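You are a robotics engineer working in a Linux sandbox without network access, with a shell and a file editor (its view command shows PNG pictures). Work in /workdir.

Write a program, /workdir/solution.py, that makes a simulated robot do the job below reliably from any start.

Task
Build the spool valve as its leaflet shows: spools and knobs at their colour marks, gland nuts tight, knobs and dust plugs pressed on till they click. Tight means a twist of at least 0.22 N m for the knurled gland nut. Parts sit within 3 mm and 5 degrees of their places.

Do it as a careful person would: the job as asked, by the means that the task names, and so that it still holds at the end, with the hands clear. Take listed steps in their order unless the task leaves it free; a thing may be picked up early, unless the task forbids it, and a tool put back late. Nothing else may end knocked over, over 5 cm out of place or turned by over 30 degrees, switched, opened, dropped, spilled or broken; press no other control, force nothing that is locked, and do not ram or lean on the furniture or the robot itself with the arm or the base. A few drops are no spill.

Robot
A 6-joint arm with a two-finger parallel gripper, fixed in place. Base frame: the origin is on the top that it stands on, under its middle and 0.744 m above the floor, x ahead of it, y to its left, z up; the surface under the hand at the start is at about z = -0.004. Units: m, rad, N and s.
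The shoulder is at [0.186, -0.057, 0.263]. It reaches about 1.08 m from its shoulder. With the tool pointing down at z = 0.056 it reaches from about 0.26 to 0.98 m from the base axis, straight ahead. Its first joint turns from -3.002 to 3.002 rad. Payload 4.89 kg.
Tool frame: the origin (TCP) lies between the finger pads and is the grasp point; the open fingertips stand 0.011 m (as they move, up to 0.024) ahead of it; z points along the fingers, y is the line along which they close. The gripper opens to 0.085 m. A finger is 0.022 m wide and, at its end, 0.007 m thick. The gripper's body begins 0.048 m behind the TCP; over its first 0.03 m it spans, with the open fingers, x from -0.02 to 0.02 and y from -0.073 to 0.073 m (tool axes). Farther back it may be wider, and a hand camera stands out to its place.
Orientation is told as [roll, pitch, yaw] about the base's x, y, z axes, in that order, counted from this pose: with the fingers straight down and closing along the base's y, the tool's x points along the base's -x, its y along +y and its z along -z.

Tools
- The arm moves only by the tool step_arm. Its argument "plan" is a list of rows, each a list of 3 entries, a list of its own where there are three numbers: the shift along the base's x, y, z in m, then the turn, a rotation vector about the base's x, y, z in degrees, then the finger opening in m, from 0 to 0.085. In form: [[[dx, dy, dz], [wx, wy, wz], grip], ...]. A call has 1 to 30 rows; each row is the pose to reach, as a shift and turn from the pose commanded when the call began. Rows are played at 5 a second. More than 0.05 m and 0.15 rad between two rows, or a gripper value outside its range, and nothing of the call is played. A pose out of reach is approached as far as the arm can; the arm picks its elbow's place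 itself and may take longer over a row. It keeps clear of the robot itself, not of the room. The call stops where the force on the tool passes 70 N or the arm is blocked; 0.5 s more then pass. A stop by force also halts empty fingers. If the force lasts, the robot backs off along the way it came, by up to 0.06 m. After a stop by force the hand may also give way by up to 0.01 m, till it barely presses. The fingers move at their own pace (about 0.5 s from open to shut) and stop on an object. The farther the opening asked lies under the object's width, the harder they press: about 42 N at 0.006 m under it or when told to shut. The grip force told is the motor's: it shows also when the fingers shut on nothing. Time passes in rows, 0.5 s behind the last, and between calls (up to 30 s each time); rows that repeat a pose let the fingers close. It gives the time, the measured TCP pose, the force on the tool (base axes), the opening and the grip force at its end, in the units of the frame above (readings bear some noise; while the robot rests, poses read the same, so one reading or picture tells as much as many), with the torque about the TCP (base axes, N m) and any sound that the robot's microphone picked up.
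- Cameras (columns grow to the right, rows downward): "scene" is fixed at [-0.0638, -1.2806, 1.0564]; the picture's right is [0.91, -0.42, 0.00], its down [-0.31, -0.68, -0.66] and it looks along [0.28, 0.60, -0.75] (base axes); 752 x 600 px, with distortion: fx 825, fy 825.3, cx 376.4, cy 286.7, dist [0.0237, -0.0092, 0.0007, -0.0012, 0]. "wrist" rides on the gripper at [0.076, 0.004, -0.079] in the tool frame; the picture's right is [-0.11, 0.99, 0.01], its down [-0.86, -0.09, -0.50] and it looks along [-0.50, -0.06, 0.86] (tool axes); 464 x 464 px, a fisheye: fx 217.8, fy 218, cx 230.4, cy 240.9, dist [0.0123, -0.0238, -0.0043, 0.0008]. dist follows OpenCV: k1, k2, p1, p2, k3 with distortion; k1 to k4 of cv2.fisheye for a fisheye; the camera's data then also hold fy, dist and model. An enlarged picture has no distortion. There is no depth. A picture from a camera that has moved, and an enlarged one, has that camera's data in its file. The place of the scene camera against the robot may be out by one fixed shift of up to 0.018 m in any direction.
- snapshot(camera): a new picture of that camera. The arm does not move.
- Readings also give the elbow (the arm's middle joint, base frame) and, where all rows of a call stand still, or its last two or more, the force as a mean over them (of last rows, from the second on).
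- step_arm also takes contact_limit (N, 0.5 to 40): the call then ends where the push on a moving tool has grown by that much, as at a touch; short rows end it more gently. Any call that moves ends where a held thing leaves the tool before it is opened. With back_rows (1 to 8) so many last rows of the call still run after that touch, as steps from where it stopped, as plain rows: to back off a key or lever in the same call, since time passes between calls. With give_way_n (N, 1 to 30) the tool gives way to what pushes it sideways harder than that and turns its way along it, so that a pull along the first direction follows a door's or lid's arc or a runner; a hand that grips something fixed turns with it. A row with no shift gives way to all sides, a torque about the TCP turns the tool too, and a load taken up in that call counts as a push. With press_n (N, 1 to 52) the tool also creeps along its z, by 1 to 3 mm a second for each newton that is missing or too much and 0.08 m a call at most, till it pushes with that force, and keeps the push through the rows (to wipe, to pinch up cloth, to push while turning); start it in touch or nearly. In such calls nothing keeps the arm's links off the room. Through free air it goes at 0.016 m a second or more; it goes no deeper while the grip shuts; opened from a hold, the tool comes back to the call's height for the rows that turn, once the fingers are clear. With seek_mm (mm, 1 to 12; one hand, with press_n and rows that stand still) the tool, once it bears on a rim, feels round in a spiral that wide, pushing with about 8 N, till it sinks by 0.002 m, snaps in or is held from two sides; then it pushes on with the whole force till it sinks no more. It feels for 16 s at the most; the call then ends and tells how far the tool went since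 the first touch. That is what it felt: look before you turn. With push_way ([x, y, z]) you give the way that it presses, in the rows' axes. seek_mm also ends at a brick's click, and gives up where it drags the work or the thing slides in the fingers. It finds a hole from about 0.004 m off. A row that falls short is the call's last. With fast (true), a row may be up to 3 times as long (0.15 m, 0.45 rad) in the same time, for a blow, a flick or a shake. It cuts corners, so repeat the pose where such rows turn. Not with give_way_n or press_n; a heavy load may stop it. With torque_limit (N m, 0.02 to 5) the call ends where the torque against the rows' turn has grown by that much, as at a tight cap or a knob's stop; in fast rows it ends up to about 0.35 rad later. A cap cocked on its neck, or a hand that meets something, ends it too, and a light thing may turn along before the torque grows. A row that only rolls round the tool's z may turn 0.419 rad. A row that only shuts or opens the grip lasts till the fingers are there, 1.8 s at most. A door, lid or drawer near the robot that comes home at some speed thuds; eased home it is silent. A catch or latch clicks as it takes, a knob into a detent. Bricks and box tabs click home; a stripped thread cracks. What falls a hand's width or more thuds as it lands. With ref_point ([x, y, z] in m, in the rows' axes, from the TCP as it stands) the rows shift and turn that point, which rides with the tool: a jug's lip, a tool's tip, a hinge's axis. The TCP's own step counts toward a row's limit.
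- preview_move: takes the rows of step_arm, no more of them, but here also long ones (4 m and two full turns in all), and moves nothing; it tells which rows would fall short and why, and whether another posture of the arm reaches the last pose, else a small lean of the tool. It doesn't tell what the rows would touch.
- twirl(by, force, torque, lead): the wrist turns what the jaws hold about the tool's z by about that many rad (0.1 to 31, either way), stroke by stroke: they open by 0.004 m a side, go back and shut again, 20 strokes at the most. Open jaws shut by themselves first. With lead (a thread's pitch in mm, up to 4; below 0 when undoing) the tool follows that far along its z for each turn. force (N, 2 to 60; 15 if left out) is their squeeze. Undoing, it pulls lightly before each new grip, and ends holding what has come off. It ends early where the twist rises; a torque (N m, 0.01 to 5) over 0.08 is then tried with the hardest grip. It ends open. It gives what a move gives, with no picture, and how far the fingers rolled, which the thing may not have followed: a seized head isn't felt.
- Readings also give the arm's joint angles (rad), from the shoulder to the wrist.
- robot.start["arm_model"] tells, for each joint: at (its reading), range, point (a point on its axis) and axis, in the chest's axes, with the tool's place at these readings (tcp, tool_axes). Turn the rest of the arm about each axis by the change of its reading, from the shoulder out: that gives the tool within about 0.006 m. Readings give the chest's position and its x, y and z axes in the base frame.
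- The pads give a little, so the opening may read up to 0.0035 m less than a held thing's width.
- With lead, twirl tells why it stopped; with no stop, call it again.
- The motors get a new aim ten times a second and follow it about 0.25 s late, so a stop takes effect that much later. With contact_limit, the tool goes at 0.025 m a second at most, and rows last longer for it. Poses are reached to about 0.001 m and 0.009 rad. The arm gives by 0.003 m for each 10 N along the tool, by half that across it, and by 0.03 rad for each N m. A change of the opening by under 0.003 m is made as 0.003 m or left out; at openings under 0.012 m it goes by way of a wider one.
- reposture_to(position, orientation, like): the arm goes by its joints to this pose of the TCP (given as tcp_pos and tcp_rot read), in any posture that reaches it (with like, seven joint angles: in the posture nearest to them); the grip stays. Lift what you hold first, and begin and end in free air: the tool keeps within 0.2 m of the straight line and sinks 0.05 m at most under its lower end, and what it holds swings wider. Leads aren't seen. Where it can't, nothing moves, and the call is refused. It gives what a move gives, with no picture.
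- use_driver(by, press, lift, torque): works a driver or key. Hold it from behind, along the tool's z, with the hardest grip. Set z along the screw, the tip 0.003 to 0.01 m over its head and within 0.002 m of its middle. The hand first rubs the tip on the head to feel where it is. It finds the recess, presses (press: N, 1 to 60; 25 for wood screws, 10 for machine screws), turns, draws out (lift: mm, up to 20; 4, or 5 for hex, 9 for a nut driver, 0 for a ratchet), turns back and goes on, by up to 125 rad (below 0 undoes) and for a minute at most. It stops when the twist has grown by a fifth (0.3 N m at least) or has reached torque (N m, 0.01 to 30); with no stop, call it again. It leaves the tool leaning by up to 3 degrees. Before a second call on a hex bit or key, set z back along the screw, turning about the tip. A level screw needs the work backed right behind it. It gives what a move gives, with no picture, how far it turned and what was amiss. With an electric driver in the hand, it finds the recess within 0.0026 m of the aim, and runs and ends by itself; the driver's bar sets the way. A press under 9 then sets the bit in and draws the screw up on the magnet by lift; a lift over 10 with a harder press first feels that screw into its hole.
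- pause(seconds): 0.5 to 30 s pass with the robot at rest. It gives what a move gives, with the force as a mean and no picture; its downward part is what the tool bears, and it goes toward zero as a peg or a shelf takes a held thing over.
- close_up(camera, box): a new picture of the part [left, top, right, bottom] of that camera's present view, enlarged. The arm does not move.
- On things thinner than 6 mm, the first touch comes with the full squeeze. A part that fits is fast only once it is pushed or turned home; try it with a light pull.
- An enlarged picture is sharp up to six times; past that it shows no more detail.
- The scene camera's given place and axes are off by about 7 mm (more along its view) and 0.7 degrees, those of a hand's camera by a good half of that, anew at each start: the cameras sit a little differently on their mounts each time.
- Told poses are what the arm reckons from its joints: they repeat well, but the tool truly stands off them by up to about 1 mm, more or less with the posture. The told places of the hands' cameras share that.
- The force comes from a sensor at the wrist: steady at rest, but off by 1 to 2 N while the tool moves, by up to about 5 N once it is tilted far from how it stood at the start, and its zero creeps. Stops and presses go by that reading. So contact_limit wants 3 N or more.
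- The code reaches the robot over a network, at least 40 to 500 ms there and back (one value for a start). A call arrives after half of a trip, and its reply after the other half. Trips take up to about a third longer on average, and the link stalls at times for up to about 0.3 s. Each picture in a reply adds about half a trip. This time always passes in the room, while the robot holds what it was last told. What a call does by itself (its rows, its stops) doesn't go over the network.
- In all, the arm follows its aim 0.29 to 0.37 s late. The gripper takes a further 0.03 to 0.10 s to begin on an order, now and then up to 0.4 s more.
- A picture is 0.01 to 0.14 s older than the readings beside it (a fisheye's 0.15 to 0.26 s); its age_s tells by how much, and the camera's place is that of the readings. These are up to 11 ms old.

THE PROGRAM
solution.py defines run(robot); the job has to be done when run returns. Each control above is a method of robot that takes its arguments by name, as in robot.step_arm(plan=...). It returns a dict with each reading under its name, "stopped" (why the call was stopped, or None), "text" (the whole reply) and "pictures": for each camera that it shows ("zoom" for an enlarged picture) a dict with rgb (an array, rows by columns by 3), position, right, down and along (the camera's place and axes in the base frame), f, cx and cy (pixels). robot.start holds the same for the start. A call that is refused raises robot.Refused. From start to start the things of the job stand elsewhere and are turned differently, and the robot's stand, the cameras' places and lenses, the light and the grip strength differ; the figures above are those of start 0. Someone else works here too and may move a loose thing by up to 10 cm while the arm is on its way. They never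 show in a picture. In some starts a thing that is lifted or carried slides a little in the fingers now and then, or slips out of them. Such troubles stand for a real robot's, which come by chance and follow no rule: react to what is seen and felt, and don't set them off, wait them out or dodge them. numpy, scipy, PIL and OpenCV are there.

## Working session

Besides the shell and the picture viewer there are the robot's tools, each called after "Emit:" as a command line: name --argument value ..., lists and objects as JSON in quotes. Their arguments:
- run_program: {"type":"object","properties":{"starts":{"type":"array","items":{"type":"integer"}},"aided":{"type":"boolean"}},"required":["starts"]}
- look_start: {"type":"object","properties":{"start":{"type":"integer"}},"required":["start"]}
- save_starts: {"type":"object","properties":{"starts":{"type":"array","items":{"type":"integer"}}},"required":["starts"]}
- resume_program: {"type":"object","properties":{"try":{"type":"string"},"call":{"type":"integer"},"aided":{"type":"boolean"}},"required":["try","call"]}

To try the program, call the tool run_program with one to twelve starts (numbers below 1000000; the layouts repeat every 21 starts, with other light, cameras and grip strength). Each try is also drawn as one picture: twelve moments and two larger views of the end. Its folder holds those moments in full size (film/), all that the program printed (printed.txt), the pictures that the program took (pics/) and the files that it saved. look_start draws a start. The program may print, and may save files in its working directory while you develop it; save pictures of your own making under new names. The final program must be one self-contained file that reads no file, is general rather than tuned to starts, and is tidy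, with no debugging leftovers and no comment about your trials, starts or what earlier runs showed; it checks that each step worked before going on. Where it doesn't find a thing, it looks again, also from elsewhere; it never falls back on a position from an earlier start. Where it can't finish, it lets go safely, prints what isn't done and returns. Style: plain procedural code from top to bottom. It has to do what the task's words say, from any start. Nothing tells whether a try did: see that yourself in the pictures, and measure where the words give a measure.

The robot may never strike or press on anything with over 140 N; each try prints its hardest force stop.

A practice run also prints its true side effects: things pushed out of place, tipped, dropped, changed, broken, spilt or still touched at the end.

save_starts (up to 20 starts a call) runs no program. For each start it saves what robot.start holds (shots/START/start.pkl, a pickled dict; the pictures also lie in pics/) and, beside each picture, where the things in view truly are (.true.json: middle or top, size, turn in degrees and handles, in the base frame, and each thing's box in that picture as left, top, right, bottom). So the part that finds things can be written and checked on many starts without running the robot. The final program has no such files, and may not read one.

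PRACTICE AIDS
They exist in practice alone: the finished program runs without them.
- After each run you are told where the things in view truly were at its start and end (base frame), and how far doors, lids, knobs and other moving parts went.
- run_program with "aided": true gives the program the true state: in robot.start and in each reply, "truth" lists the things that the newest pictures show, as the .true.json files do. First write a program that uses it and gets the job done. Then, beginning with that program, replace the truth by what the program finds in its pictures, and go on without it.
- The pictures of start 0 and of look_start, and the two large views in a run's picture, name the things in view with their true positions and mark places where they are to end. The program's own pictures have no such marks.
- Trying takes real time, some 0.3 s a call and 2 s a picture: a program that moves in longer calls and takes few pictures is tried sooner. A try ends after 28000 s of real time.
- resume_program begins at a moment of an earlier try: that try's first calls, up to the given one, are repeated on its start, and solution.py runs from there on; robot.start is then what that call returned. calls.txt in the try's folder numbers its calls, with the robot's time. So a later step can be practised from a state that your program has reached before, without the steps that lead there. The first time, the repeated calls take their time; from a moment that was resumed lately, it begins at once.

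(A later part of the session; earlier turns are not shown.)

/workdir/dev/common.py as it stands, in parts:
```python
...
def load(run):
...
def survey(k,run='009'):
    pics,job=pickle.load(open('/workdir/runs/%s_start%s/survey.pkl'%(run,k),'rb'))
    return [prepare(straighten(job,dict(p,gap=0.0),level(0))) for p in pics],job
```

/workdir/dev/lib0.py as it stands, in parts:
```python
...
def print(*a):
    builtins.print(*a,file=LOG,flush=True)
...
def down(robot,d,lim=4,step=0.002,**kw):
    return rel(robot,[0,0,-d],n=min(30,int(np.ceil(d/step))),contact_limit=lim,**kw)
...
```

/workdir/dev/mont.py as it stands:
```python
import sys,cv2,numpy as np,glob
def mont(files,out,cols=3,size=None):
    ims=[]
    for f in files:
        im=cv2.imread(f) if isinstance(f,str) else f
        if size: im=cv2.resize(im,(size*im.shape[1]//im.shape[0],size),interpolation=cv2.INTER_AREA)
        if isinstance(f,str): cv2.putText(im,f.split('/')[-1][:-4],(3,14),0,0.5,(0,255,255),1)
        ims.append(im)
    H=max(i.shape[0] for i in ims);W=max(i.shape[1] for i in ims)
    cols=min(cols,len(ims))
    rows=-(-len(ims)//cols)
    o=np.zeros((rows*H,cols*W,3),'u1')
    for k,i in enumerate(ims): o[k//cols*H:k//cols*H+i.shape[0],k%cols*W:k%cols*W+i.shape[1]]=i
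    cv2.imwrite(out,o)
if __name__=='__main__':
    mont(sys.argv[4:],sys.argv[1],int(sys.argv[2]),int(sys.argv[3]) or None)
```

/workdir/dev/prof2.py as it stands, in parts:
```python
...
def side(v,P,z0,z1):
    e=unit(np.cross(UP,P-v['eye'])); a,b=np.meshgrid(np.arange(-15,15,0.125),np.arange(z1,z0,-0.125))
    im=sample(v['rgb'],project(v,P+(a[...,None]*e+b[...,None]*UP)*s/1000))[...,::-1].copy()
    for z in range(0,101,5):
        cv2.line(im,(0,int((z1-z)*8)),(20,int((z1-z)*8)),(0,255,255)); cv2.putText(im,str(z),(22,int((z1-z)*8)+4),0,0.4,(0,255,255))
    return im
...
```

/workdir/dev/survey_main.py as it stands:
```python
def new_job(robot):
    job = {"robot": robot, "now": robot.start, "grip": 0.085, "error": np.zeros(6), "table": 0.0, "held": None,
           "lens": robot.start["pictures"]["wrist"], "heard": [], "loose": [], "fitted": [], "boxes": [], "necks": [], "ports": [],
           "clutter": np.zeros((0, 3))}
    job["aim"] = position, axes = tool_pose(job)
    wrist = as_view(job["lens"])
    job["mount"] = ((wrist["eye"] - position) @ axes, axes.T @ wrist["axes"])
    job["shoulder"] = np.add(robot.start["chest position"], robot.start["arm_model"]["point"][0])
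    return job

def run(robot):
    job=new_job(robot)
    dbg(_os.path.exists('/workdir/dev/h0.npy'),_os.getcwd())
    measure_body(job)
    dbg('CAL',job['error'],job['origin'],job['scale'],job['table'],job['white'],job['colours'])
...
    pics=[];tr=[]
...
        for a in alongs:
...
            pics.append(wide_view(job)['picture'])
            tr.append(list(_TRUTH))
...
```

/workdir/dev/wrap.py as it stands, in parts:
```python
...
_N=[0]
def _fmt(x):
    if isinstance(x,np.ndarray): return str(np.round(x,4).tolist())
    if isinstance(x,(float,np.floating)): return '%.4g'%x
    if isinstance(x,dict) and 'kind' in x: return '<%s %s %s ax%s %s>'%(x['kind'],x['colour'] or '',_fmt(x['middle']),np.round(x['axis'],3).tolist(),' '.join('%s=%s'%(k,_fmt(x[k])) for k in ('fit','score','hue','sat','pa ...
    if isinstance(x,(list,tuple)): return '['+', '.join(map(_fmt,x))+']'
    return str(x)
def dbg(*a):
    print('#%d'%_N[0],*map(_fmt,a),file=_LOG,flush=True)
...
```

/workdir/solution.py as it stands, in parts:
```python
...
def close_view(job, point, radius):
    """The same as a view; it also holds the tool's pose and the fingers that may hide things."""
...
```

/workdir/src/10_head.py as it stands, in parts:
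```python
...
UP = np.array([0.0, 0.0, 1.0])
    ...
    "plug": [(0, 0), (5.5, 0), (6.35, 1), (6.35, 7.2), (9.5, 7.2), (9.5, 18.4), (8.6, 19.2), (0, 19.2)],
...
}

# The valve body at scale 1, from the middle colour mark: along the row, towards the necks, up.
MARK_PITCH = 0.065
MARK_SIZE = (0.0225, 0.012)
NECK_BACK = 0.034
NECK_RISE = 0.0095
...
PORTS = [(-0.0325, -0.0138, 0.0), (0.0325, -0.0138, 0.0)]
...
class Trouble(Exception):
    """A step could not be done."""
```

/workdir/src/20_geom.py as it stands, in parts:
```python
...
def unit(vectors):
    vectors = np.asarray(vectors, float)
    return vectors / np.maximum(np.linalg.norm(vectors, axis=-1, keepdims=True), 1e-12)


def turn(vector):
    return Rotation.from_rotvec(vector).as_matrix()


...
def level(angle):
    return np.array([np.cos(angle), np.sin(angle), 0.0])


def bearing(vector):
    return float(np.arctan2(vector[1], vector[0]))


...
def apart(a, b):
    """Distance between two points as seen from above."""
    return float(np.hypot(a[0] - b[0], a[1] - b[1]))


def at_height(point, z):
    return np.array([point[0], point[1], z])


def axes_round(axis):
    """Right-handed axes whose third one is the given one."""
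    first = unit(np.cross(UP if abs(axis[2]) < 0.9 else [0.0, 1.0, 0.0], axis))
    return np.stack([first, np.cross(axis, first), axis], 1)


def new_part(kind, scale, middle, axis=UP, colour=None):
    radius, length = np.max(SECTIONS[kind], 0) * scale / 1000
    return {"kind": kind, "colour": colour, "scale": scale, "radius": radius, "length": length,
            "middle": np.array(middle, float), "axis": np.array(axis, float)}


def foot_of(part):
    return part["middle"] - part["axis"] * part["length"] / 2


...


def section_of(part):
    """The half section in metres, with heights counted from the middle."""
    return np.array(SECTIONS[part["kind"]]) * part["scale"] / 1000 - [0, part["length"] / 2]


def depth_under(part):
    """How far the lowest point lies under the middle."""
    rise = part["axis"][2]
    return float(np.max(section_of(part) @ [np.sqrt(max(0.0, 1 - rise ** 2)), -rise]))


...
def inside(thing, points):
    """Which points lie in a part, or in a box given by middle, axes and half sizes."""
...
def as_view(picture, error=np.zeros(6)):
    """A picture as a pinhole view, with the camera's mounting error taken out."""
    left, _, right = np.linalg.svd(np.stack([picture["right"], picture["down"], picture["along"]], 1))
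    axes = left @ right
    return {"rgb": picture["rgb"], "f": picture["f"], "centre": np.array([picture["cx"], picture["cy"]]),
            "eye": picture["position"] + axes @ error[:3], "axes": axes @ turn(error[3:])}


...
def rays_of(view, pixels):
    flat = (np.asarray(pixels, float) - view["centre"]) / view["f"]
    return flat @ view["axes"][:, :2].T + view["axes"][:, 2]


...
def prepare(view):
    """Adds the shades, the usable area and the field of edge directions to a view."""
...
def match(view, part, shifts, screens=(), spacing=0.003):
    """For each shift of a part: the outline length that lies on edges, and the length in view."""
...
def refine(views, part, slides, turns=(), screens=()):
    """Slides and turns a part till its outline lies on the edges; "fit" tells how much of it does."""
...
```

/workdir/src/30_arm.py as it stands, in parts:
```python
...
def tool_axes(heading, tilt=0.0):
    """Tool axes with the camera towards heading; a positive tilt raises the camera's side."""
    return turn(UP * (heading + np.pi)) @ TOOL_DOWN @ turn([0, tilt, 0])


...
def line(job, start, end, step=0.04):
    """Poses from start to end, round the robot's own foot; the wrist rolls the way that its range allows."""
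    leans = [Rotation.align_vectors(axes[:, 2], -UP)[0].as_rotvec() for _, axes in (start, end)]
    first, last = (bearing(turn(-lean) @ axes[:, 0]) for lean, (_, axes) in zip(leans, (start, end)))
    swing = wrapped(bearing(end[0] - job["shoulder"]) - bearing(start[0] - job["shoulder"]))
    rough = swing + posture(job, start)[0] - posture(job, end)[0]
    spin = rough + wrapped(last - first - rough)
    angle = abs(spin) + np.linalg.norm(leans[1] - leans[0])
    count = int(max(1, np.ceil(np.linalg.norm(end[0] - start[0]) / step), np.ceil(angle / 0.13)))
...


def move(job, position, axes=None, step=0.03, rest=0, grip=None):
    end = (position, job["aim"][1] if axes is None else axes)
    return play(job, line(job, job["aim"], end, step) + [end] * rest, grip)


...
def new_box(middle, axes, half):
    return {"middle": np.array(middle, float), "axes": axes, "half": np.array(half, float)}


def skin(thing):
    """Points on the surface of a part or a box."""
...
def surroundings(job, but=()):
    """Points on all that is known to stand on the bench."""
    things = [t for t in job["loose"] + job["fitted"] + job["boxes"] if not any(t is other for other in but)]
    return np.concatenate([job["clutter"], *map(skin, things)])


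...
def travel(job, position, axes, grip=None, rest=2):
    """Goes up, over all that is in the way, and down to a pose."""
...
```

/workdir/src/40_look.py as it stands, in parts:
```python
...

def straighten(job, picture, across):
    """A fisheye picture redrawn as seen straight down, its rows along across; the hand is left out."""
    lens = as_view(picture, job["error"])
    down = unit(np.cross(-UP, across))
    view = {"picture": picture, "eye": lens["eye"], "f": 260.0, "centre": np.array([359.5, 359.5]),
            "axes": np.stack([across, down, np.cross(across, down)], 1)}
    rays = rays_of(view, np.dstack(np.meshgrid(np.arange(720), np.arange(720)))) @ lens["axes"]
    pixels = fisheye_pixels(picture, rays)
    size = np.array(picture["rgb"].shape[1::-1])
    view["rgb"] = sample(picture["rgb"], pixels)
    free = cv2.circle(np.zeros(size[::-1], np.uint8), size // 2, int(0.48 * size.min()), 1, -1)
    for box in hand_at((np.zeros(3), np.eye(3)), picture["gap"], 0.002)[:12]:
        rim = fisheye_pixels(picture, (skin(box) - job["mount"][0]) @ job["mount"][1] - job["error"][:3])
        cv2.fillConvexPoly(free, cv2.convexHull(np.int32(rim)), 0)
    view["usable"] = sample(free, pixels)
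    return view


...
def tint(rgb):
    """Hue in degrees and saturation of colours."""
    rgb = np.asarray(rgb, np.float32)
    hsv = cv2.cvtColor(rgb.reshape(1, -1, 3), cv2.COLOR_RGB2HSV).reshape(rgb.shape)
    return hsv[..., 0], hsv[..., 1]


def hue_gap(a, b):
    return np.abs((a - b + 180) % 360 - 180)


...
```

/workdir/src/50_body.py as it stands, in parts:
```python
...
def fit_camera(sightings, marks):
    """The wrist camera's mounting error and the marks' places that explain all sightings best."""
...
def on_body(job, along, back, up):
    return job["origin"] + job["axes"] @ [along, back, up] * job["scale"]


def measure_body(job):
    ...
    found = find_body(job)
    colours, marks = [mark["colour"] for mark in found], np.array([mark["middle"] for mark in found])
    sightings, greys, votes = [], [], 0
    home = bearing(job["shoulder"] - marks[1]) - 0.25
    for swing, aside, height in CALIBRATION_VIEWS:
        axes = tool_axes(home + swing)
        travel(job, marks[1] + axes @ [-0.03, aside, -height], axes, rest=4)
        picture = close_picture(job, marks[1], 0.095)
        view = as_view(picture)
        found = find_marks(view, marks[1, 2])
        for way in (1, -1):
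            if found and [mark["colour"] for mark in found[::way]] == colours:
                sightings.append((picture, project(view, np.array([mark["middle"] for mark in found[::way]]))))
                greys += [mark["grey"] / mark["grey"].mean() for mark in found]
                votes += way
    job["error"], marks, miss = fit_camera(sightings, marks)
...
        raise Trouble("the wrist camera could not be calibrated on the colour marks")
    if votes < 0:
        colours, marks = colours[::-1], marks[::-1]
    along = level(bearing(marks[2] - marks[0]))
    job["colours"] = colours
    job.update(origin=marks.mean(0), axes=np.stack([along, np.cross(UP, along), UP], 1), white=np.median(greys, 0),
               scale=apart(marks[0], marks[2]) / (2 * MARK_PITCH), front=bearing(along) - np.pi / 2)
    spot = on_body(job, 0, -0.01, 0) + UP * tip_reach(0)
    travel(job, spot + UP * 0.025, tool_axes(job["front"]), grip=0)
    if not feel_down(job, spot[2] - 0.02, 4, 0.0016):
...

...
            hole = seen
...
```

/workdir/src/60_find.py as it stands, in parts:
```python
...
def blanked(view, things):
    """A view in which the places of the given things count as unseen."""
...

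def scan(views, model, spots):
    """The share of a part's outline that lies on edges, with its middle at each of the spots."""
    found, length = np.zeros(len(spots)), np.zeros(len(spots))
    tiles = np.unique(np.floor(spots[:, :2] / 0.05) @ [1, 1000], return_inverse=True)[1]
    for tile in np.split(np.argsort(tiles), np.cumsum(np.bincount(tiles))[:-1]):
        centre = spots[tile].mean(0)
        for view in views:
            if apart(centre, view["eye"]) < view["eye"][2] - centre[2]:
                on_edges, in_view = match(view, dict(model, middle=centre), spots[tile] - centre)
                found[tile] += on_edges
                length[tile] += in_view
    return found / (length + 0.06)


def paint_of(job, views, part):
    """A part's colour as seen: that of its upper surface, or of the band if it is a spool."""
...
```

```bash
cd /workdir && python - <<'E'
s=open('src/50_body.py').read()
old=s[s.index("        if len(sightings) >= 2:"):s.index("    if votes < 0:")]
s=s.replace(old,'''    job["error"], marks, miss = fit_camera(sightings, marks)
    if len(sightings) < 7 or miss > 1.5:
        raise Trouble("the wrist camera could not be calibrated on the colour marks")
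''').replace('view = as_view(picture, job["error"])\n        found','view = as_view(picture)\n        found')
s+='''

def measure_seats(job):
    """Finds the mouths of the three necks and the two ports from close by."""
    necks = [on_body(job, k * MARK_PITCH, NECK_BACK, NECK_RISE) for k in (-1, 0, 1)]
    mouths = [("neck", point) for point in necks] + [("port", on_body(job, *port)) for port in PORTS]
    axes, views = tool_axes(job["front"]), []
    for along, back in ((-0.033, 0.03), (-0.033, 0.09), (0.033, 0.09), (0.033, 0.03)):
        travel(job, on_body(job, along, back, 0.045), axes, grip=0.085, rest=4)
        views.append(close_view(job, on_body(job, along, 0.02, 0), 0.058))
    for kind, point in mouths:
        hole = new_part(kind, job["scale"], point)
        hole["middle"] = foot_of(hole)
        seen = refine(views, refine(views, hole, np.eye(3)[:2]), np.eye(3))
        dbg("SEAT", kind, (seen["middle"] - hole["middle"]) @ job["axes"] * 1000, seen["fit"])
        if seen["fit"] > 0.5 and np.linalg.norm(seen["middle"] - hole["middle"]) < 0.003:
            hole = seen
        job[kind + "s"].append(top_of(hole))
'''
open('src/50_body.py','w').write(s)
s=open('src/20_geom.py').read()
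s=s.replace('''def section_of(''','''def top_of(part):
    return part["middle"] + part["axis"] * part["length"] / 2


def section_of(''')
open('src/20_geom.py','w').write(s)
s=open('src/10_head.py').read()
s=s.replace('''    "neck": [(12.8, 0), (30, 0), (30, 51), (15.7, 51), (15.7, 60.5), (12.8, 60.5)],
''','''    "neck": [(12.8, 0), (15.7, 0), (15.7, 9.5), (12.8, 9.5)],
    "port": [(0, 0), (7.3, 0), (7.3, 0.05), (0, 0.05)],
    "bore": [(12.8, 0), (38, 0), (38, 51), (12.8, 51)],
''')
open('src/10_head.py','w').write(s)
s=open('src/30_arm.py').read()
old=s[s.index("    return [(start[0] + (end[0] - start[0]) * k, turn("):s.index("def move(")]
s=s.replace(old,'''    least, poses = min(apart(start[0], job["shoulder"]), apart(end[0], job["shoulder"]), 0.27), []
    for k in np.arange(1, count + 1) / count:
        position = start[0] + (end[0] - start[0]) * k
        position += level(bearing(position - job["shoulder"])) * max(0.0, least - apart(position, job["shoulder"]))
        poses.append((position, turn(leans[0] + (leans[1] - leans[0]) * k) @ tool_axes(first + spin * k)))
    return poses


''').replace('"""Poses from start to end; the wrist rolls','"""Poses from start to end, round the robot\'s own foot; the wrist rolls')
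open('src/30_arm.py','w').write(s)
s=open('dev/survey_main.py').read()
s=s.replace('"boxes": [],','"boxes": [], "necks": [], "ports": [],').replace("    pics=[];tr=[]\n","    measure_seats(job)\n    pics=[];tr=[]\n").replace("job['front']),rest=3)","job['front']),grip=0,rest=3)")
open('dev/survey_main.py','w').write(s)
E
cat src/*.py dev/survey_main.py dev/wrap.py > solution.py; python -c "import ast;ast.parse(open('solution.py').read())"; cat dev/survey_main.py | tail -16
```

```text
    job["shoulder"] = np.add(robot.start["chest position"], robot.start["arm_model"]["point"][0])
    return job

def run(robot):
    job=new_job(robot)
    dbg(_os.path.exists('/workdir/dev/h0.npy'),_os.getcwd())
    measure_body(job)
    dbg('CAL',job['error'],job['origin'],job['scale'],job['table'],job['white'],job['colours'])
    measure_seats(job)
    pics=[];tr=[]
    for back,alongs in ((-0.11,np.arange(-0.32,0.41,0.08)),(0.085,np.arange(0.40,-0.33,-0.08))):
        for a in alongs:
            travel(job,*camera_over(job,at_height(on_body(job,a,back,0),job['table']+0.27),job['front']),grip=0,rest=3)
            pics.append(wide_view(job)['picture'])
            tr.append(list(_TRUTH))
    _pk.dump((pics,dict({k:v for k,v in job.items() if k!='robot'},truth=tr)),open('survey.pkl','wb'))
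```

Emit:
run_program --starts '[6,5,28,29]' --aided true

```text
start 6: the program ran to its end; ended at 131 s after 78 calls; force stops 0; side effects: none; picture: runs/010_start6/film.png
truly, at the start (base frame, m): steel sleeve middle [0.173, -0.325, 0.018], turned 45.0 degrees; brass guide bush middle [0.179, -0.426, -0.002], turned -165.0 degrees; seal ring middle [0.149, -0.846, -0.003], turned -158.0 degrees; red-banded spool middle [0.393, -0.361, 0.048], turned -17.0 degrees; steel sleeve middle [0.314, -0.336, 0.018], turned -134.0 degrees; brass guide bush middle [0.179, -0.687, -0.002], turned 86.0 degrees; seal ring middle [0.186, -0.618, -0.003], turned -135.0 degrees; yellow-banded spool middle [0.396, -0.414, 0.048], turned 179.0 degrees; steel sleeve middle [0.21, -0.272, 0.018], turned 166.0 degrees; brass guide bush middle [0.212, -0.566, -0.002], turned -68.0 degrees; seal ring middle [0.37, -0.491, -0.003], turned 116.0 degrees; green-banded spool middle [0.389, -0.308, 0.048], turned -132.0 degrees; knurled gland nut middle [0.401, -0.768, 0.003], turned -141.0 degrees; red knob middle [0.242, -0.751, 0.007], turned 85.0 degrees; knurled gland nut middle [0.152, -0.77, 0.003], turned 62.0 degrees; yellow knob middle [0.127, -0.502, 0.007], turned -76.0 degrees
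truly, at the end (base frame, m): steel sleeve middle [0.173, -0.325, 0.018], turned 45.0 degrees; brass guide bush middle [0.179, -0.426, -0.002], turned -165.0 degrees; seal ring middle [0.149, -0.846, -0.003], turned -158.0 degrees; red-banded spool middle [0.393, -0.361, 0.048], turned -17.0 degrees; steel sleeve middle [0.314, -0.336, 0.018], turned -134.0 degrees; brass guide bush middle [0.179, -0.687, -0.002], turned 86.0 degrees; seal ring middle [0.186, -0.618, -0.003], turned -135.0 degrees; yellow-banded spool middle [0.396, -0.414, 0.048], turned 179.0 degrees; steel sleeve middle [0.21, -0.272, 0.018], turned 166.0 degrees; brass guide bush middle [0.212, -0.566, -0.002], turned -68.0 degrees; seal ring middle [0.37, -0.491, -0.003], turned 116.0 degrees; green-banded spool middle [0.389, -0.308, 0.048], turned -132.0 degrees; knurled gland nut middle [0.401, -0.768, 0.003], turned -141.0 degrees; red knob middle [0.242, -0.751, 0.007], turned 85.0 degrees; knurled gland nut middle [0.152, -0.77, 0.003], turned 62.0 degrees; yellow knob middle [0.127, -0.502, 0.007], turned -76.0 degrees

start 5: the program ran to its end; ended at 133 s after 78 calls; force stops 0; side effects: none; picture: runs/010_start5/film.png
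truly, at the start (base frame, m): steel sleeve middle [0.416, -0.272, 0.015], turned 10.0 degrees; brass guide bush middle [0.408, -0.009, -0.005], turned -21.0 degrees; seal ring middle [0.169, -0.195, -0.006], turned 172.0 degrees; red-banded spool middle [0.349, -0.034, 0.046], turned 27.0 degrees; steel sleeve middle [0.406, -0.448, 0.015], turned -7.0 degrees; brass guide bush middle [0.415, -0.396, -0.005], turned -139.0 degrees; seal ring middle [0.216, -0.29, -0.006], turned 66.0 degrees; yellow-banded spool middle [0.331, -0.14, 0.046], turned 139.0 degrees; steel sleeve middle [0.406, -0.337, 0.015], turned 113.0 degrees; brass guide bush middle [0.483, -0.629, -0.005], turned 21.0 degrees; seal ring middle [0.246, -0.687, -0.006], turned -89.0 degrees; green-banded spool middle [0.34, -0.087, 0.046], turned -25.0 degrees; knurled gland nut middle [0.268, -0.506, 0.0], turned 22.0 degrees; red knob middle [0.349, -0.647, 0.004], turned -93.0 degrees; knurled gland nut middle [0.154, -0.328, 0.0], turned 56.0 degrees; yellow knob middle [0.393, -0.55, 0.004], turned 118.0 degrees
truly, at the end (base frame, m): steel sleeve middle [0.416, -0.272, 0.015], turned 10.0 degrees; brass guide bush middle [0.408, -0.009, -0.005], turned -21.0 degrees; seal ring middle [0.169, -0.195, -0.006], turned 172.0 degrees; red-banded spool middle [0.349, -0.034, 0.046], turned 27.0 degrees; steel sleeve middle [0.406, -0.448, 0.015], turned -7.0 degrees; brass guide bush middle [0.415, -0.396, -0.005], turned -139.0 degrees; seal ring middle [0.216, -0.29, -0.006], turned 66.0 degrees; yellow-banded spool middle [0.331, -0.14, 0.046], turned 139.0 degrees; steel sleeve middle [0.406, -0.337, 0.015], turned 113.0 degrees; brass guide bush middle [0.483, -0.629, -0.005], turned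 21.0 degrees; seal ring middle [0.246, -0.687, -0.006], turned -89.0 degrees; green-banded spool middle [0.34, -0.087, 0.046], turned -25.0 degrees; knurled gland nut middle [0.268, -0.506, 0.0], turned 22.0 degrees; red knob middle [0.349, -0.647, 0.004], turned -93.0 degrees; knurled gland nut middle [0.154, -0.328, 0.0], turned 56.0 degrees; yellow knob middle [0.393, -0.55, 0.004], turned 118.0 degrees

start 28: the program ran to its end; ended at 123 s after 78 calls; force stops 0; side effects: none; picture: runs/010_start28/film.png
truly, at the start (base frame, m): steel sleeve middle [0.604, 0.024, 0.016], turned 48.0 degrees; brass guide bush middle [0.334, -0.022, -0.004], turned -86.0 degrees; seal ring middle [0.341, 0.112, -0.005], turned -33.0 degrees; red-banded spool middle [0.39, 0.158, 0.046], turned 112.0 degrees; steel sleeve middle [0.623, -0.022, 0.016], turned 21.0 degrees; brass guide bush middle [0.462, -0.141, -0.004], turned -29.0 degrees; seal ring middle [0.76, -0.097, -0.005], turned -143.0 degrees; yellow-banded spool middle [0.424, 0.117, 0.046], turned -66.0 degrees; steel sleeve middle [0.42, -0.058, 0.016], turned -31.0 degrees; brass guide bush middle [0.418, 0.241, -0.004], turned -50.0 degrees; seal ring middle [0.612, -0.267, -0.005], turned 79.0 degrees; green-banded spool middle [0.457, 0.077, 0.046], turned -126.0 degrees; knurled gland nut middle [0.671, -0.179, 0.001], turned -44.0 degrees; red knob middle [0.548, -0.291, 0.004], turned 93.0 degrees; knurled gland nut middle [0.614, -0.178, 0.001], turned 139.0 degrees; yellow knob middle [0.726, -0.288, 0.004], turned 33.0 degrees
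truly, at the end (base frame, m): steel sleeve middle [0.604, 0.024, 0.016], turned 48.0 degrees; brass guide bush middle [0.334, -0.022, -0.004], turned -86.0 degrees; seal ring middle [0.341, 0.112, -0.005], turned -33.0 degrees; red-banded spool middle [0.39, 0.158, 0.046], turned 112.0 degrees; steel sleeve middle [0.623, -0.022, 0.016], turned 21.0 degrees; brass guide bush middle [0.462, -0.141, -0.004], turned -29.0 degrees; seal ring middle [0.76, -0.097, -0.005], turned -143.0 degrees; yellow-banded spool middle [0.424, 0.117, 0.046], turned -66.0 degrees; steel sleeve middle [0.42, -0.058, 0.016], turned -31.0 degrees; brass guide bush middle [0.418, 0.241, -0.004], turned -50.0 degrees; seal ring middle [0.612, -0.267, -0.005], turned 79.0 degrees; green-banded spool middle [0.457, 0.077, 0.046], turned -126.0 degrees; knurled gland nut middle [0.671, -0.179, 0.001], turned -44.0 degrees; red knob middle [0.548, -0.291, 0.004], turned 93.0 degrees; knurled gland nut middle [0.614, -0.178, 0.001], turned 139.0 degrees; yellow knob middle [0.726, -0.288, 0.004], turned 33.0 degrees

start 29: the program ran to its end; ended at 135 s after 78 calls; force stops 0; side effects: none; picture: runs/010_start29/film.png
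truly, at the start (base frame, m): steel sleeve middle [0.792, -0.246, 0.017], turned 125.0 degrees; brass guide bush middle [0.47, -0.04, -0.003], turned 15.0 degrees; seal ring middle [0.697, -0.131, -0.004], turned 16.0 degrees; red-banded spool middle [0.513, 0.018, 0.047], turned 66.0 degrees; steel sleeve middle [0.474, -0.194, 0.017], turned -147.0 degrees; brass guide bush middle [0.778, -0.536, -0.003], turned 136.0 degrees; seal ring middle [0.871, -0.332, -0.004], turned -93.0 degrees; yellow-banded spool middle [0.595, -0.05, 0.047], turned -121.0 degrees; steel sleeve middle [0.389, -0.114, 0.017], turned 164.0 degrees; brass guide bush middle [0.427, -0.134, -0.003], turned -54.0 degrees; seal ring middle [0.642, -0.34, -0.004], turned 155.0 degrees; green-banded spool middle [0.554, -0.016, 0.047], turned -73.0 degrees; knurled gland nut middle [0.529, -0.273, 0.002], turned -32.0 degrees; red knob middle [0.769, -0.337, 0.005], turned 17.0 degrees; knurled gland nut middle [0.841, -0.485, 0.002], turned 43.0 degrees; yellow knob middle [0.631, -0.433, 0.005], turned 134.0 degrees
truly, at the end (base frame, m): steel sleeve middle [0.792, -0.246, 0.017], turned 125.0 degrees; brass guide bush middle [0.47, -0.04, -0.003], turned 15.0 degrees; seal ring middle [0.697, -0.131, -0.004], turned 16.0 degrees; red-banded spool middle [0.513, 0.018, 0.047], turned 66.0 degrees; steel sleeve middle [0.474, -0.194, 0.017], turned -147.0 degrees; brass guide bush middle [0.778, -0.536, -0.003], turned 136.0 degrees; seal ring middle [0.871, -0.332, -0.004], turned -93.0 degrees; yellow-banded spool middle [0.595, -0.05, 0.047], turned -121.0 degrees; steel sleeve middle [0.389, -0.114, 0.017], turned 164.0 degrees; brass guide bush middle [0.427, -0.134, -0.003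], turned -54.0 degrees; seal ring middle [0.642, -0.34, -0.004], turned 155.0 degrees; green-banded spool middle [0.554, -0.016, 0.047], turned -73.0 degrees; knurled gland nut middle [0.529, -0.273, 0.002], turned -32.0 degrees; red knob middle [0.769, -0.337, 0.005], turned 17.0 degrees; knurled gland nut middle [0.841, -0.485, 0.002], turned 43.0 degrees; yellow knob middle [0.631, -0.433, 0.005], turned 134.0 degrees
```

```bash
cd /workdir && grep -h "SEAT\|CAL" runs/010_*/log.txt | cut -c1-130; cat >> src/60_find.py <<'E'


def looks_right(job, views, part):
    """Whether the colour seen at a part's place suits its kind."""
    paint = paint_of(job, views, part)
    hue, saturation = tint(paint)
    middle, spread, least, most = PAINTS[part["colour"] or part["kind"]]
    if part["kind"] == "spool":
        least = 0.12
    if abs(part["axis"][2]) < 0.7 and part["kind"] in ("sleeve", "bush"):
        middle, spread, least, most = middle + spread, 2 * spread, least / 2, 1.0
    return paint.max() > 12 and hue_gap(hue, middle) <= spread and least <= saturation <= most


def rest_axes(kind, fallen):
    """The ways a part may point: upright, or after a fall on its side or upside down."""
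    if not fallen:
        return [UP]
    count = 72 if kind == "spool" else 24
    lying = [level(angle) for angle in np.linspace(0, 2 * np.pi, count, endpoint=False)]
    return lying[:count // 2] if kind in SYMMETRIC else lying + [-UP] * (kind != "spool")


def rack_screen(job, part):
    """What hides the foot of a spool that stands in its rack."""
    if part["kind"] != "spool" or part["axis"][2] < 0.7:
        return []
    return [new_box(at_height(part["middle"], job["table"]), np.eye(3), [2, 2, RACK_HEIGHT * job["scale"]])]


def candidates(job, views, kind, colours, grid, floor, axes):
    """Parts of a kind that the views seem to show over a grid of places, each with its score."""
    models, scores = [], []
    for axis in axes:
        model = new_part(kind, job["scale"], grid[0, 0], axis)
        screens = rack_screen(job, model)
        model["middle"][2] = floor + depth_under(model) + RACK_FLOOR * job["scale"] * len(screens)
        spots = np.dstack([grid[..., :2], np.full(grid.shape[:2], model["middle"][2])])
        scores.append(scan(views, model, spots.reshape(-1, 3), screens).reshape(grid.shape[:2]))
        models.append(model)
    best, which = np.max(scores, 0), np.argmax(scores, 0)
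    peaks = np.argwhere((best == maximum_filter(best, 9)) & (best > 0.6 * USUAL_SCORE[kind]))
    found = []
    for cell in sorted(map(tuple, peaks), key=lambda cell: -best[cell])[:60]:
        model = models[which[cell]]
        part = dict(model, middle=at_height(grid[cell], model["middle"][2]), score=best[cell] / USUAL_SCORE[kind])
        found += [dict(part, colour=c) for c in colours if looks_right(job, views, dict(part, colour=c))]
    return found


def overlaps(part, other):
    return inside(dict(other, axes=axes_round(other["axis"]),
                       half=np.array([other["radius"], other["radius"], other["length"] / 2]) + 0.004),
                  np.linspace(foot_of(part), top_of(part), 9)).any()


def missing(job):
    """Kind and colour of each part that is neither fitted nor known to lie about."""
    wanted = [(seat["kind"], seat["colour"]) for seat in job["seats"]]
    for part in job["loose"] + job["fitted"]:
        if (part["kind"], part["colour"]) in wanted:
            wanted.remove((part["kind"], part["colour"]))
    return wanted


def search(job, views, grid, kinds, floor, fallen):
    """Adds the missing parts of some kinds that the views show to the loose ones."""
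    found = []
    for kind in kinds:
        colours = {colour for name, colour in missing(job) if name == kind}
        if colours:
            found += candidates(job, views, kind, colours, grid, floor, rest_axes(kind, fallen))
    for part in found:
        part["score"] -= 0.2 * sum(overlaps(part, other) for other in job["doubted"] if other["kind"] == part["kind"])
    for part in sorted(found, key=lambda part: -part["score"]):
        taken = any(overlaps(part, other) or overlaps(other, part) for other in job["loose"] + job["fitted"])
        if part["score"] > 0.6 and not taken and (part["kind"], part["colour"]) in missing(job):
            job["loose"].append(part)
            dbg("FOUND", part)
        elif not taken:
            dbg("  spare", part)


def stereo_points(job, first, second):
    """Points that stand above the bench, from two wide views taken side by side."""
    base = second["eye"] - first["eye"]
    left, right = (straighten(job, view["picture"], unit(base), 170) for view in (first, second))
    span = left["f"] * np.linalg.norm(base)
    least, count = int(span / (left["eye"][2] - job["table"] + 0.03)), 128
    pair = []
    for view in (left, right):
        dimmed = np.log(np.float32(view["rgb"]) + 25)
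        detail = np.uint8(np.clip(128 + 150 * (dimmed - cv2.GaussianBlur(dimmed, (0, 0), 6)), 0, 255))
        pair.append(cv2.copyMakeBorder(detail, 0, 0, least + count, 0, cv2.BORDER_CONSTANT))
    matcher = cv2.StereoSGBM_create(least, count, 5, P1=600, P2=2400, disp12MaxDiff=1, uniquenessRatio=15,
                                    speckleWindowSize=60, speckleRange=1)
    shifts = matcher.compute(*pair)[:, least + count:] / 16
    rows, columns = np.nonzero((shifts > least) & (left["usable"] > 0))
    pixels, shifts = np.stack([columns, rows], 1), shifts[rows, columns]
    points = left["eye"] + rays_of(left, pixels) * (span / shifts)[:, None]
    seen = (columns > shifts) & (right["usable"][rows, np.maximum(columns - shifts, 0).astype(int)] > 0)
    return points[seen & (points[:, 2] > job["table"] + 0.012)]


def map_clutter(job, views):
    """Points on the other things on the bench; each is seen by two pairs of views."""
    pairs = [(a, b) for a, b in itertools.combinations(views, 2) if 0.05 < apart(a["eye"], b["eye"]) < 0.17]
    cells = [np.unique(np.round(stereo_points(job, *pair) / 0.004), axis=0) for pair in pairs]
    cells, counts = np.unique(np.concatenate(cells), axis=0, return_counts=True)
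    points = cells[counts > 1] * 0.004
    for thing in job["loose"] + job["fitted"] + job["boxes"]:
        points = points[cKDTree(skin(thing)[:, :2]).query(points[:, :2])[0] > 0.012]
        points = points[np.linalg.norm(points[:, :2] - thing["middle"][:2], axis=1) > thing.get("radius", 0)]
    column = [job["shoulder"] + 0.085 * level(k / 3) + z * UP for k in range(19) for z in np.arange(-0.26, 0.1, 0.02)]
    job["clutter"] = np.concatenate([points, column])
E
python - <<'E'
s=open('/workdir/src/60_find.py').read()
s=s.replace("def scan(views, model, spots):","def scan(views, model, spots, screens=()):").replace("spots[tile] - centre)","spots[tile] - centre, screens)").replace('''if apart(centre, view["eye"]) < view["eye"][2] - centre[2]:''','''if len(views) < 3 or apart(centre, view["eye"]) < view["eye"][2] - centre[2]:''')
open('/workdir/src/60_find.py','w').write(s)
s=open('/workdir/src/40_look.py').read()
s=s.replace("def straighten(job, picture, across):","def straighten(job, picture, across, focal=260):").replace('''"f": 260.0, "centre": np.array([359.5, 359.5]),''','''"f": focal, "centre": np.full(2, 1.4 * focal),''').replace("np.dstack(np.meshgrid(np.arange(720), np.arange(720)))","np.indices([int(2.8 * focal)] * 2).T")
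open('/workdir/src/40_look.py','w').write(s)
s=open('/workdir/src/10_head.py').read()
s=s.replace('''
# The valve body at scale 1''','''SYMMETRIC = ("sleeve", "bush", "seal")

# How the parts look: hue and its leeway in degrees, least and most saturation; share of the outline that shows.
PAINTS = {"sleeve": (0, 180, 0.0, 0.28), "bush": (46, 17, 0.22, 0.72), "seal": (20, 9, 0.4, 1.0),
          "nut": (0, 180, 0.0, 0.6), "plug": (215, 17, 0.5, 1.0),
          "red": (357, 22, 0.42, 1.0), "yellow": (47, 17, 0.52, 1.0), "green": (140, 25, 0.38, 1.0)}
USUAL_SCORE = {"sleeve": 0.56, "spool": 0.42, "bush": 0.72, "seal": 0.72, "nut": 0.68, "knob": 0.72, "plug": 0.62}

# The spools' rack at scale 1.
RACK_HEIGHT = 0.0275
RACK_FLOOR = 0.0058

# The valve body at scale 1''')
open('/workdir/src/10_head.py','w').write(s)
E
cd dev; cat >> common.py <<'E'
_w=open('/workdir/dev/wrap.py').read(); exec(_w[_w.index('def _fmt'):_w.index('def dbg')])
def dbg(*a): print(*map(_fmt,a))
E
cat > t9.py <<'E'
import common
from common import *
KINDS=('sleeve','spool','bush','seal','nut','knob','plug')
ims=[]
for a in sys.argv[1:]:
    run,k=a.split(':')
    vs,job=survey(k,run); t=time.time()
    job['seats']=[{'kind':n,'colour':c if n in('spool','knob') else None} for n in KINDS for c in job['colours']][:-1]; job['doubted']=[]
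    U,V=np.meshgrid(np.arange(-0.45,0.53,0.002),np.arange(-0.25,0.25,0.002))
    grid=job['origin']+np.dstack([U,V,0*U])@job['axes'].T
    out=[]; common.dbg=lambda *a: out.append(a)
    search(job,[blanked(v,job['boxes'][:1]) for v in vs],grid,KINDS,job['table'],False); t1=time.time()
    tr={tuple(x['centre']):x['name'] for T in job['truth'] for x in T}
    bad=[n for q,n in tr.items() if not any(apart(q,p['middle'])<0.005 and p['kind'] in n and (p['colour'] or '') in n for p in job['loose'])]
    map_clutter(job,vs)
    print(k,'t',round(t1-t),round(time.time()-t1),'missing',missing(job),'bad',bad,'min',{n:round(min(p['score'] for p in job['loose'] if p['kind']==n),2).item() for n in KINDS},'spare',[(p['kind'],round(p['score'],2).item()) for s,p in out if 'spare' in s][:4],len(job['clutter']))
    H=np.full((200,400),-0.02); P=surroundings(job); L=(P-job['origin'])@job['axes']
    np.maximum.at(H,(np.clip((0.35-L[:,1])/0.003,0,199).astype(int),np.clip((L[:,0]+0.6)/0.003,0,399).astype(int)),P[:,2]-job['table'])
    ims.append(cv2.resize(cv2.applyColorMap(np.uint8(np.clip((H+0.02)/0.2,0,1)*255),cv2.COLORMAP_TURBO),None,fx=1.5,fy=1.5))
cv2.imwrite('/workdir/v/a.png',np.vstack([np.hstack(ims[i:i+2]) for i in range(0,len(ims),2)]))
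E
python t9.py 010:6 010:5 010:28 010:29
```

```text
#30 CAL [0.0021, -0.0011, -0.0014, -0.0058, -0.0032, 0.0077] [0.5123, -0.0887, 0.0501] 1.002 -0.009227 [0.9244999885559082, 1.0283
#38 SEAT neck [-0.0616, 0.0171, -0.219] 0.731
#38 SEAT neck [-0.077, -0.0441, -0.1429] 0.6935
#38 SEAT neck [-0.1385, -0.1585, -0.0248] 0.726
#38 SEAT port [-0.1031, -0.133, -0.1738] 0.948
#38 SEAT port [0.0063, -0.1703, -0.4695] 0.9615
#30 CAL [-0.0021, -0.0027, -0.0026, 0.0007, -0.001, -0.0007] [0.6554, -0.2324, 0.0514] 1.014 -0.00862 [1.0367000102996826, 0.97140
#38 SEAT neck [0.6578, -0.4407, 0.1184] 0.7696
#38 SEAT neck [0.0887, 0.0463, -0.3914] 0.6429
#38 SEAT neck [-0.2663, -0.1238, -0.6179] 0.6721
#38 SEAT port [0.0986, -0.0014, -0.1418] 0.9373
#38 SEAT port [0.0856, 0.009, -0.3604] 0.9695
#30 CAL [0.0009, 0.0031, 0.0017, -0.0014, -0.0022, 0.004] [0.2938, -0.3418, 0.0506] 1.021 -0.009853 [1.108299970626831, 1.00109994
#38 SEAT neck [0.254, -0.0992, 0.285] 0.8462
#38 SEAT neck [-0.0436, 0.1987, -0.2318] 0.7995
#38 SEAT neck [-0.0946, 0.3008, -0.1382] 0.799
#38 SEAT port [-0.0536, 0.121, -0.2215] 1
#38 SEAT port [-0.0592, 0.1919, 0.0519] 1
#30 CAL [-0.0028, -0.0006, 0.0063, -0.0037, -0.0001, 0.0069] [0.2741, -0.5563, 0.0524] 1.008 -0.00732 [0.9987000226974487, 0.99730
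#38 SEAT neck [0.1069, 0.28, -0.7664] 0.7019
#38 SEAT neck [0.1636, 0.1865, -0.5743] 0.6857
#38 SEAT neck [0.0715, -0.0109, -0.3067] 0.7392
#38 SEAT port [0.2746, 0.0082, -0.8838] 0.9377
#38 SEAT port [0.2509, 0.0777, -0.5816] 0.9942
6 t 25 4 missing [] bad [] min {'sleeve': 1.04, 'spool': 1.07, 'bush': 1.15, 'seal': 1.11, 'nut': 1.14, 'knob': 1.05, 'plug': 1.24} spare [('spool', 0.87), ('spool', 0.86), ('spool', 0.79), ('spool', 0.76)] 8452
5 t 26 4 missing [] bad [] min {'sleeve': 1.22, 'spool': 1.14, 'bush': 1.0, 'seal': 1.14, 'nut': 1.17, 'knob': 1.04, 'plug': 1.26} spare [] 8526
28 t 25 4 missing [] bad [] min {'sleeve': 0.93, 'spool': 0.97, 'bush': 0.94, 'seal': 1.06, 'nut': 0.97, 'knob': 1.0, 'plug': 1.29} spare [('spool', 0.75), ('spool', 0.72), ('spool', 0.63)] 11300
29 t 26 5 missing [] bad [] min {'sleeve': 0.85, 'spool': 0.78, 'bush': 0.99, 'seal': 1.1, 'nut': 0.9, 'knob': 0.88, 'plug': 0.98} spare [] 13626
```

View /workdir/v/a.png

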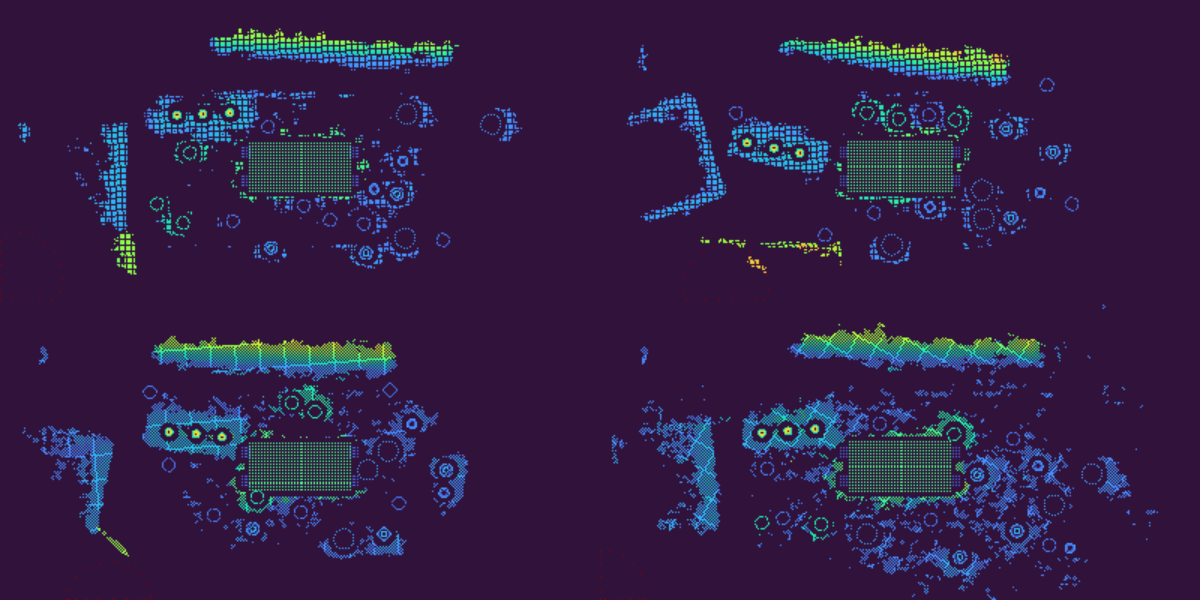

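```bash
cd /workdir && python - <<'E'
s=open('/workdir/src/60_find.py').read()
s=s.replace('''    rows, columns = np.nonzero((shifts > least) & (left["usable"] > 0))
''','''    rows, columns = np.nonzero((shifts > least) & (np.linalg.norm(prepare(left)["edges"], axis=2) > 0.7))
''').replace('job["table"] + 0.012)]','job["table"] + 0.018)]')
open('/workdir/src/60_find.py','w').write(s)
E
cd dev; cat > t8.py <<'E'
from common import *
X,Y=np.eye(3)[:2]
NAMES={'steel sleeve':'sleeve','brass guide bush':'bush','seal ring':'seal','knurled gland nut':'nut'}
for k in sys.argv[2:]:
    vs,job=survey(k,sys.argv[1]); vs=[blanked(v,job['boxes'][:1]) for v in vs]
    tr={tuple(x['centre']):NAMES.get(x['name']) for T in job['truth'] for x in T}
    rows=[]
    for q,kind in tr.items():
        if kind not in('bush','seal','nut'): continue
        p=new_part(kind,job['scale'],q); p['middle'][2]=job['table']+p['length']/2; q=p['middle']
        for i,v in enumerate(vs):
            if apart(v['eye'],q)<0.22:
                g=np.dstack(np.mgrid[-5:6,-5:6,0:1]).reshape(-1,3)*0.001
                f,l=match(v,p,g); 
                if l.max()<0.08: continue
                r=refine([v],dict(p,middle=p['middle']+g[f.argmax()]),[X,Y])
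                rows.append(np.r_[((q-v['eye'])@job['axes'])[:2],((r['middle']-q)@job['axes'])[:2]*1000,i])
    R=np.array(rows); A=np.c_[np.ones(len(R)),R[:,:2]*10]
    c=np.linalg.lstsq(A,R[:,2:4],rcond=None)[0]; E=R[:,2:4]-A@c
    print(k,'n',len(R),'off',c[0].round(2),'per 10cm u',c[1].round(2),'v',c[2].round(2),'res',E.std(0).round(2),'grain',vs[3]['grain'])
    if k=='29':
        for i in range(20):
            if (R[:,4]==i).any(): print(i,E[R[:,4]==i].mean(0).round(1),E[R[:,4]==i].std(0).round(1),end='; ')
E
python t8.py 010 6 5 28 29; python t9.py 010:6 010:5 010:28 010:29 | cut -c1-60
```

```text
6 n 65 off [-0.48 -0.44] per 10cm u [-0.09 -0.04] v [ 0.07 -0.11] res [0.45 0.37] grain 0.008085482753813267
5 n 55 off [ 0.72 -0.2 ] per 10cm u [ 0.05 -0.01] v [0.05 0.02] res [0.33 0.25] grain 0.010996798984706402
28 n 60 off [ 0.24 -0.52] per 10cm u [ 0.07 -0.21] v [ 0.16 -0.13] res [0.4  0.76] grain 0.008904506452381611
29 n 56 off [-0.25 -1.46] per 10cm u [0.12 0.04] v [ 0.07 -0.31] res [0.47 1.15] grain 0.012921309098601341
0 [0.  0.2] [0.3 0.1]; 1 [-0.   0.5] [0.4 0.3]; 2 [0.1 0.1] [0.5 0.3]; 3 [-0.4 -0.4] [0.2 0.8]; 4 [-0. -0.] [0.1 0.2]; 5 [-0.3  0.1] [0.3 0.3]; 6 [-0.5 -0. ] [0.4 0.1]; 7 [-0.4 -0.1] [0.4 0.2]; 8 [0.2 0.2] [0.  0.1]; 9 [0.  0.3] [0.1 0.1]; 10 [ 0.4 -0.2] [0.3 0.2]; 11 [0.7 2.5] [0.6 3.6]; 12 [ 0.4 -0.4] [0.3 0.2]; 13 [-0.1 -0.9] [0.6 0.7]; 14 [-0.  -0.6] [0.3 0.6]; 15 [-0.2  0.1] [0.1 0.8]; 16 [0.1 0. ] [0.2 0.2]; 17 [ 0.  -0.5] [0.3 0.5]; 18 [ 0.3 -0.3] [0.3 0.3]; 19 [ 0.3 -0.2] [0.4 0.2]; 6 t 26 4 missing [] bad [] min {'sleeve': 1.04, 'spool': 1.0
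5 t 26 5 missing [] bad [] min {'sleeve': 1.22, 'spool': 1.1
28 t 26 4 missing [] bad [] min {'sleeve': 0.93, 'spool': 0.
29 t 27 5 missing [] bad [] min {'sleeve': 0.85, 'spool': 0.
```

View /workdir/v/a.png

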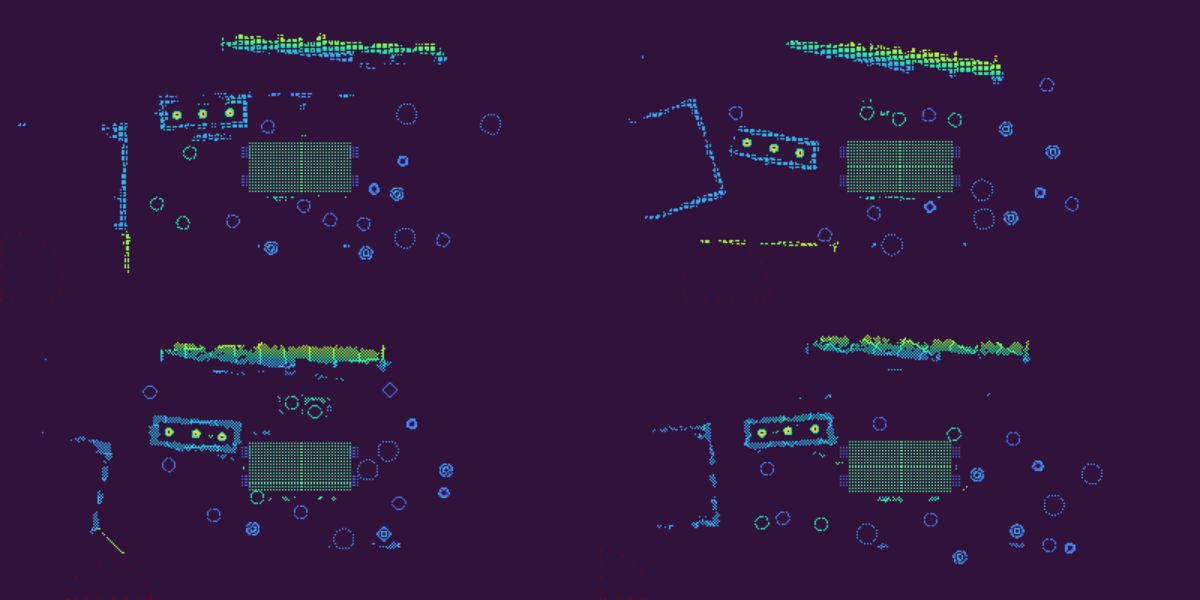

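```bash
cd /workdir/dev; cat > t10.py <<'E'
from common import *
ims=[]
for k in (5,6,28):
    vs,job=survey(k,'010'); map_clutter(job,vs); P=job['clutter'][:-19*18]
    P=P[(np.hypot(P[:,0],P[:,1])<0.36)&(P[:,2]>0.05)&(P[:,0]<0.22)]
    print(k,len(P),np.percentile(P,[2,25,50,75,98],axis=0).T)
    if k==5: ims+=[cv2.resize(vs[i]['picture']['rgb'][...,::-1],(600,600)) for i in (2,)]
ims.append(cv2.imread('/workdir/shots/5/pics/000_scene.png') if glob.glob('/workdir/shots/5/pics/000_scene.png') else pickle.load(open('/workdir/shots/5/start.pkl','rb'))['pictures']['scene']['rgb'][...,::-1])
cv2.imwrite('/workdir/v/a.png',np.hstack(ims))
E
python t10.py
```

```text
5 127 [[ 0.1461  0.148   0.148   0.152   0.152 ]
 [-0.22   -0.196  -0.156  -0.036   0.0459]
 [ 0.06    0.064   0.068   0.072   0.0896]]
6 44 [[ 0.0754  0.096   0.12    0.136   0.1486]
 [-0.22   -0.216  -0.214  -0.212  -0.2074]
 [ 0.068   0.068   0.068   0.068   0.068 ]]
28 16 [[0.152  0.152  0.152  0.152  0.152 ]
 [0.0532 0.067  0.082  0.098  0.1228]
 [0.068  0.068  0.068  0.068  0.068 ]]
```

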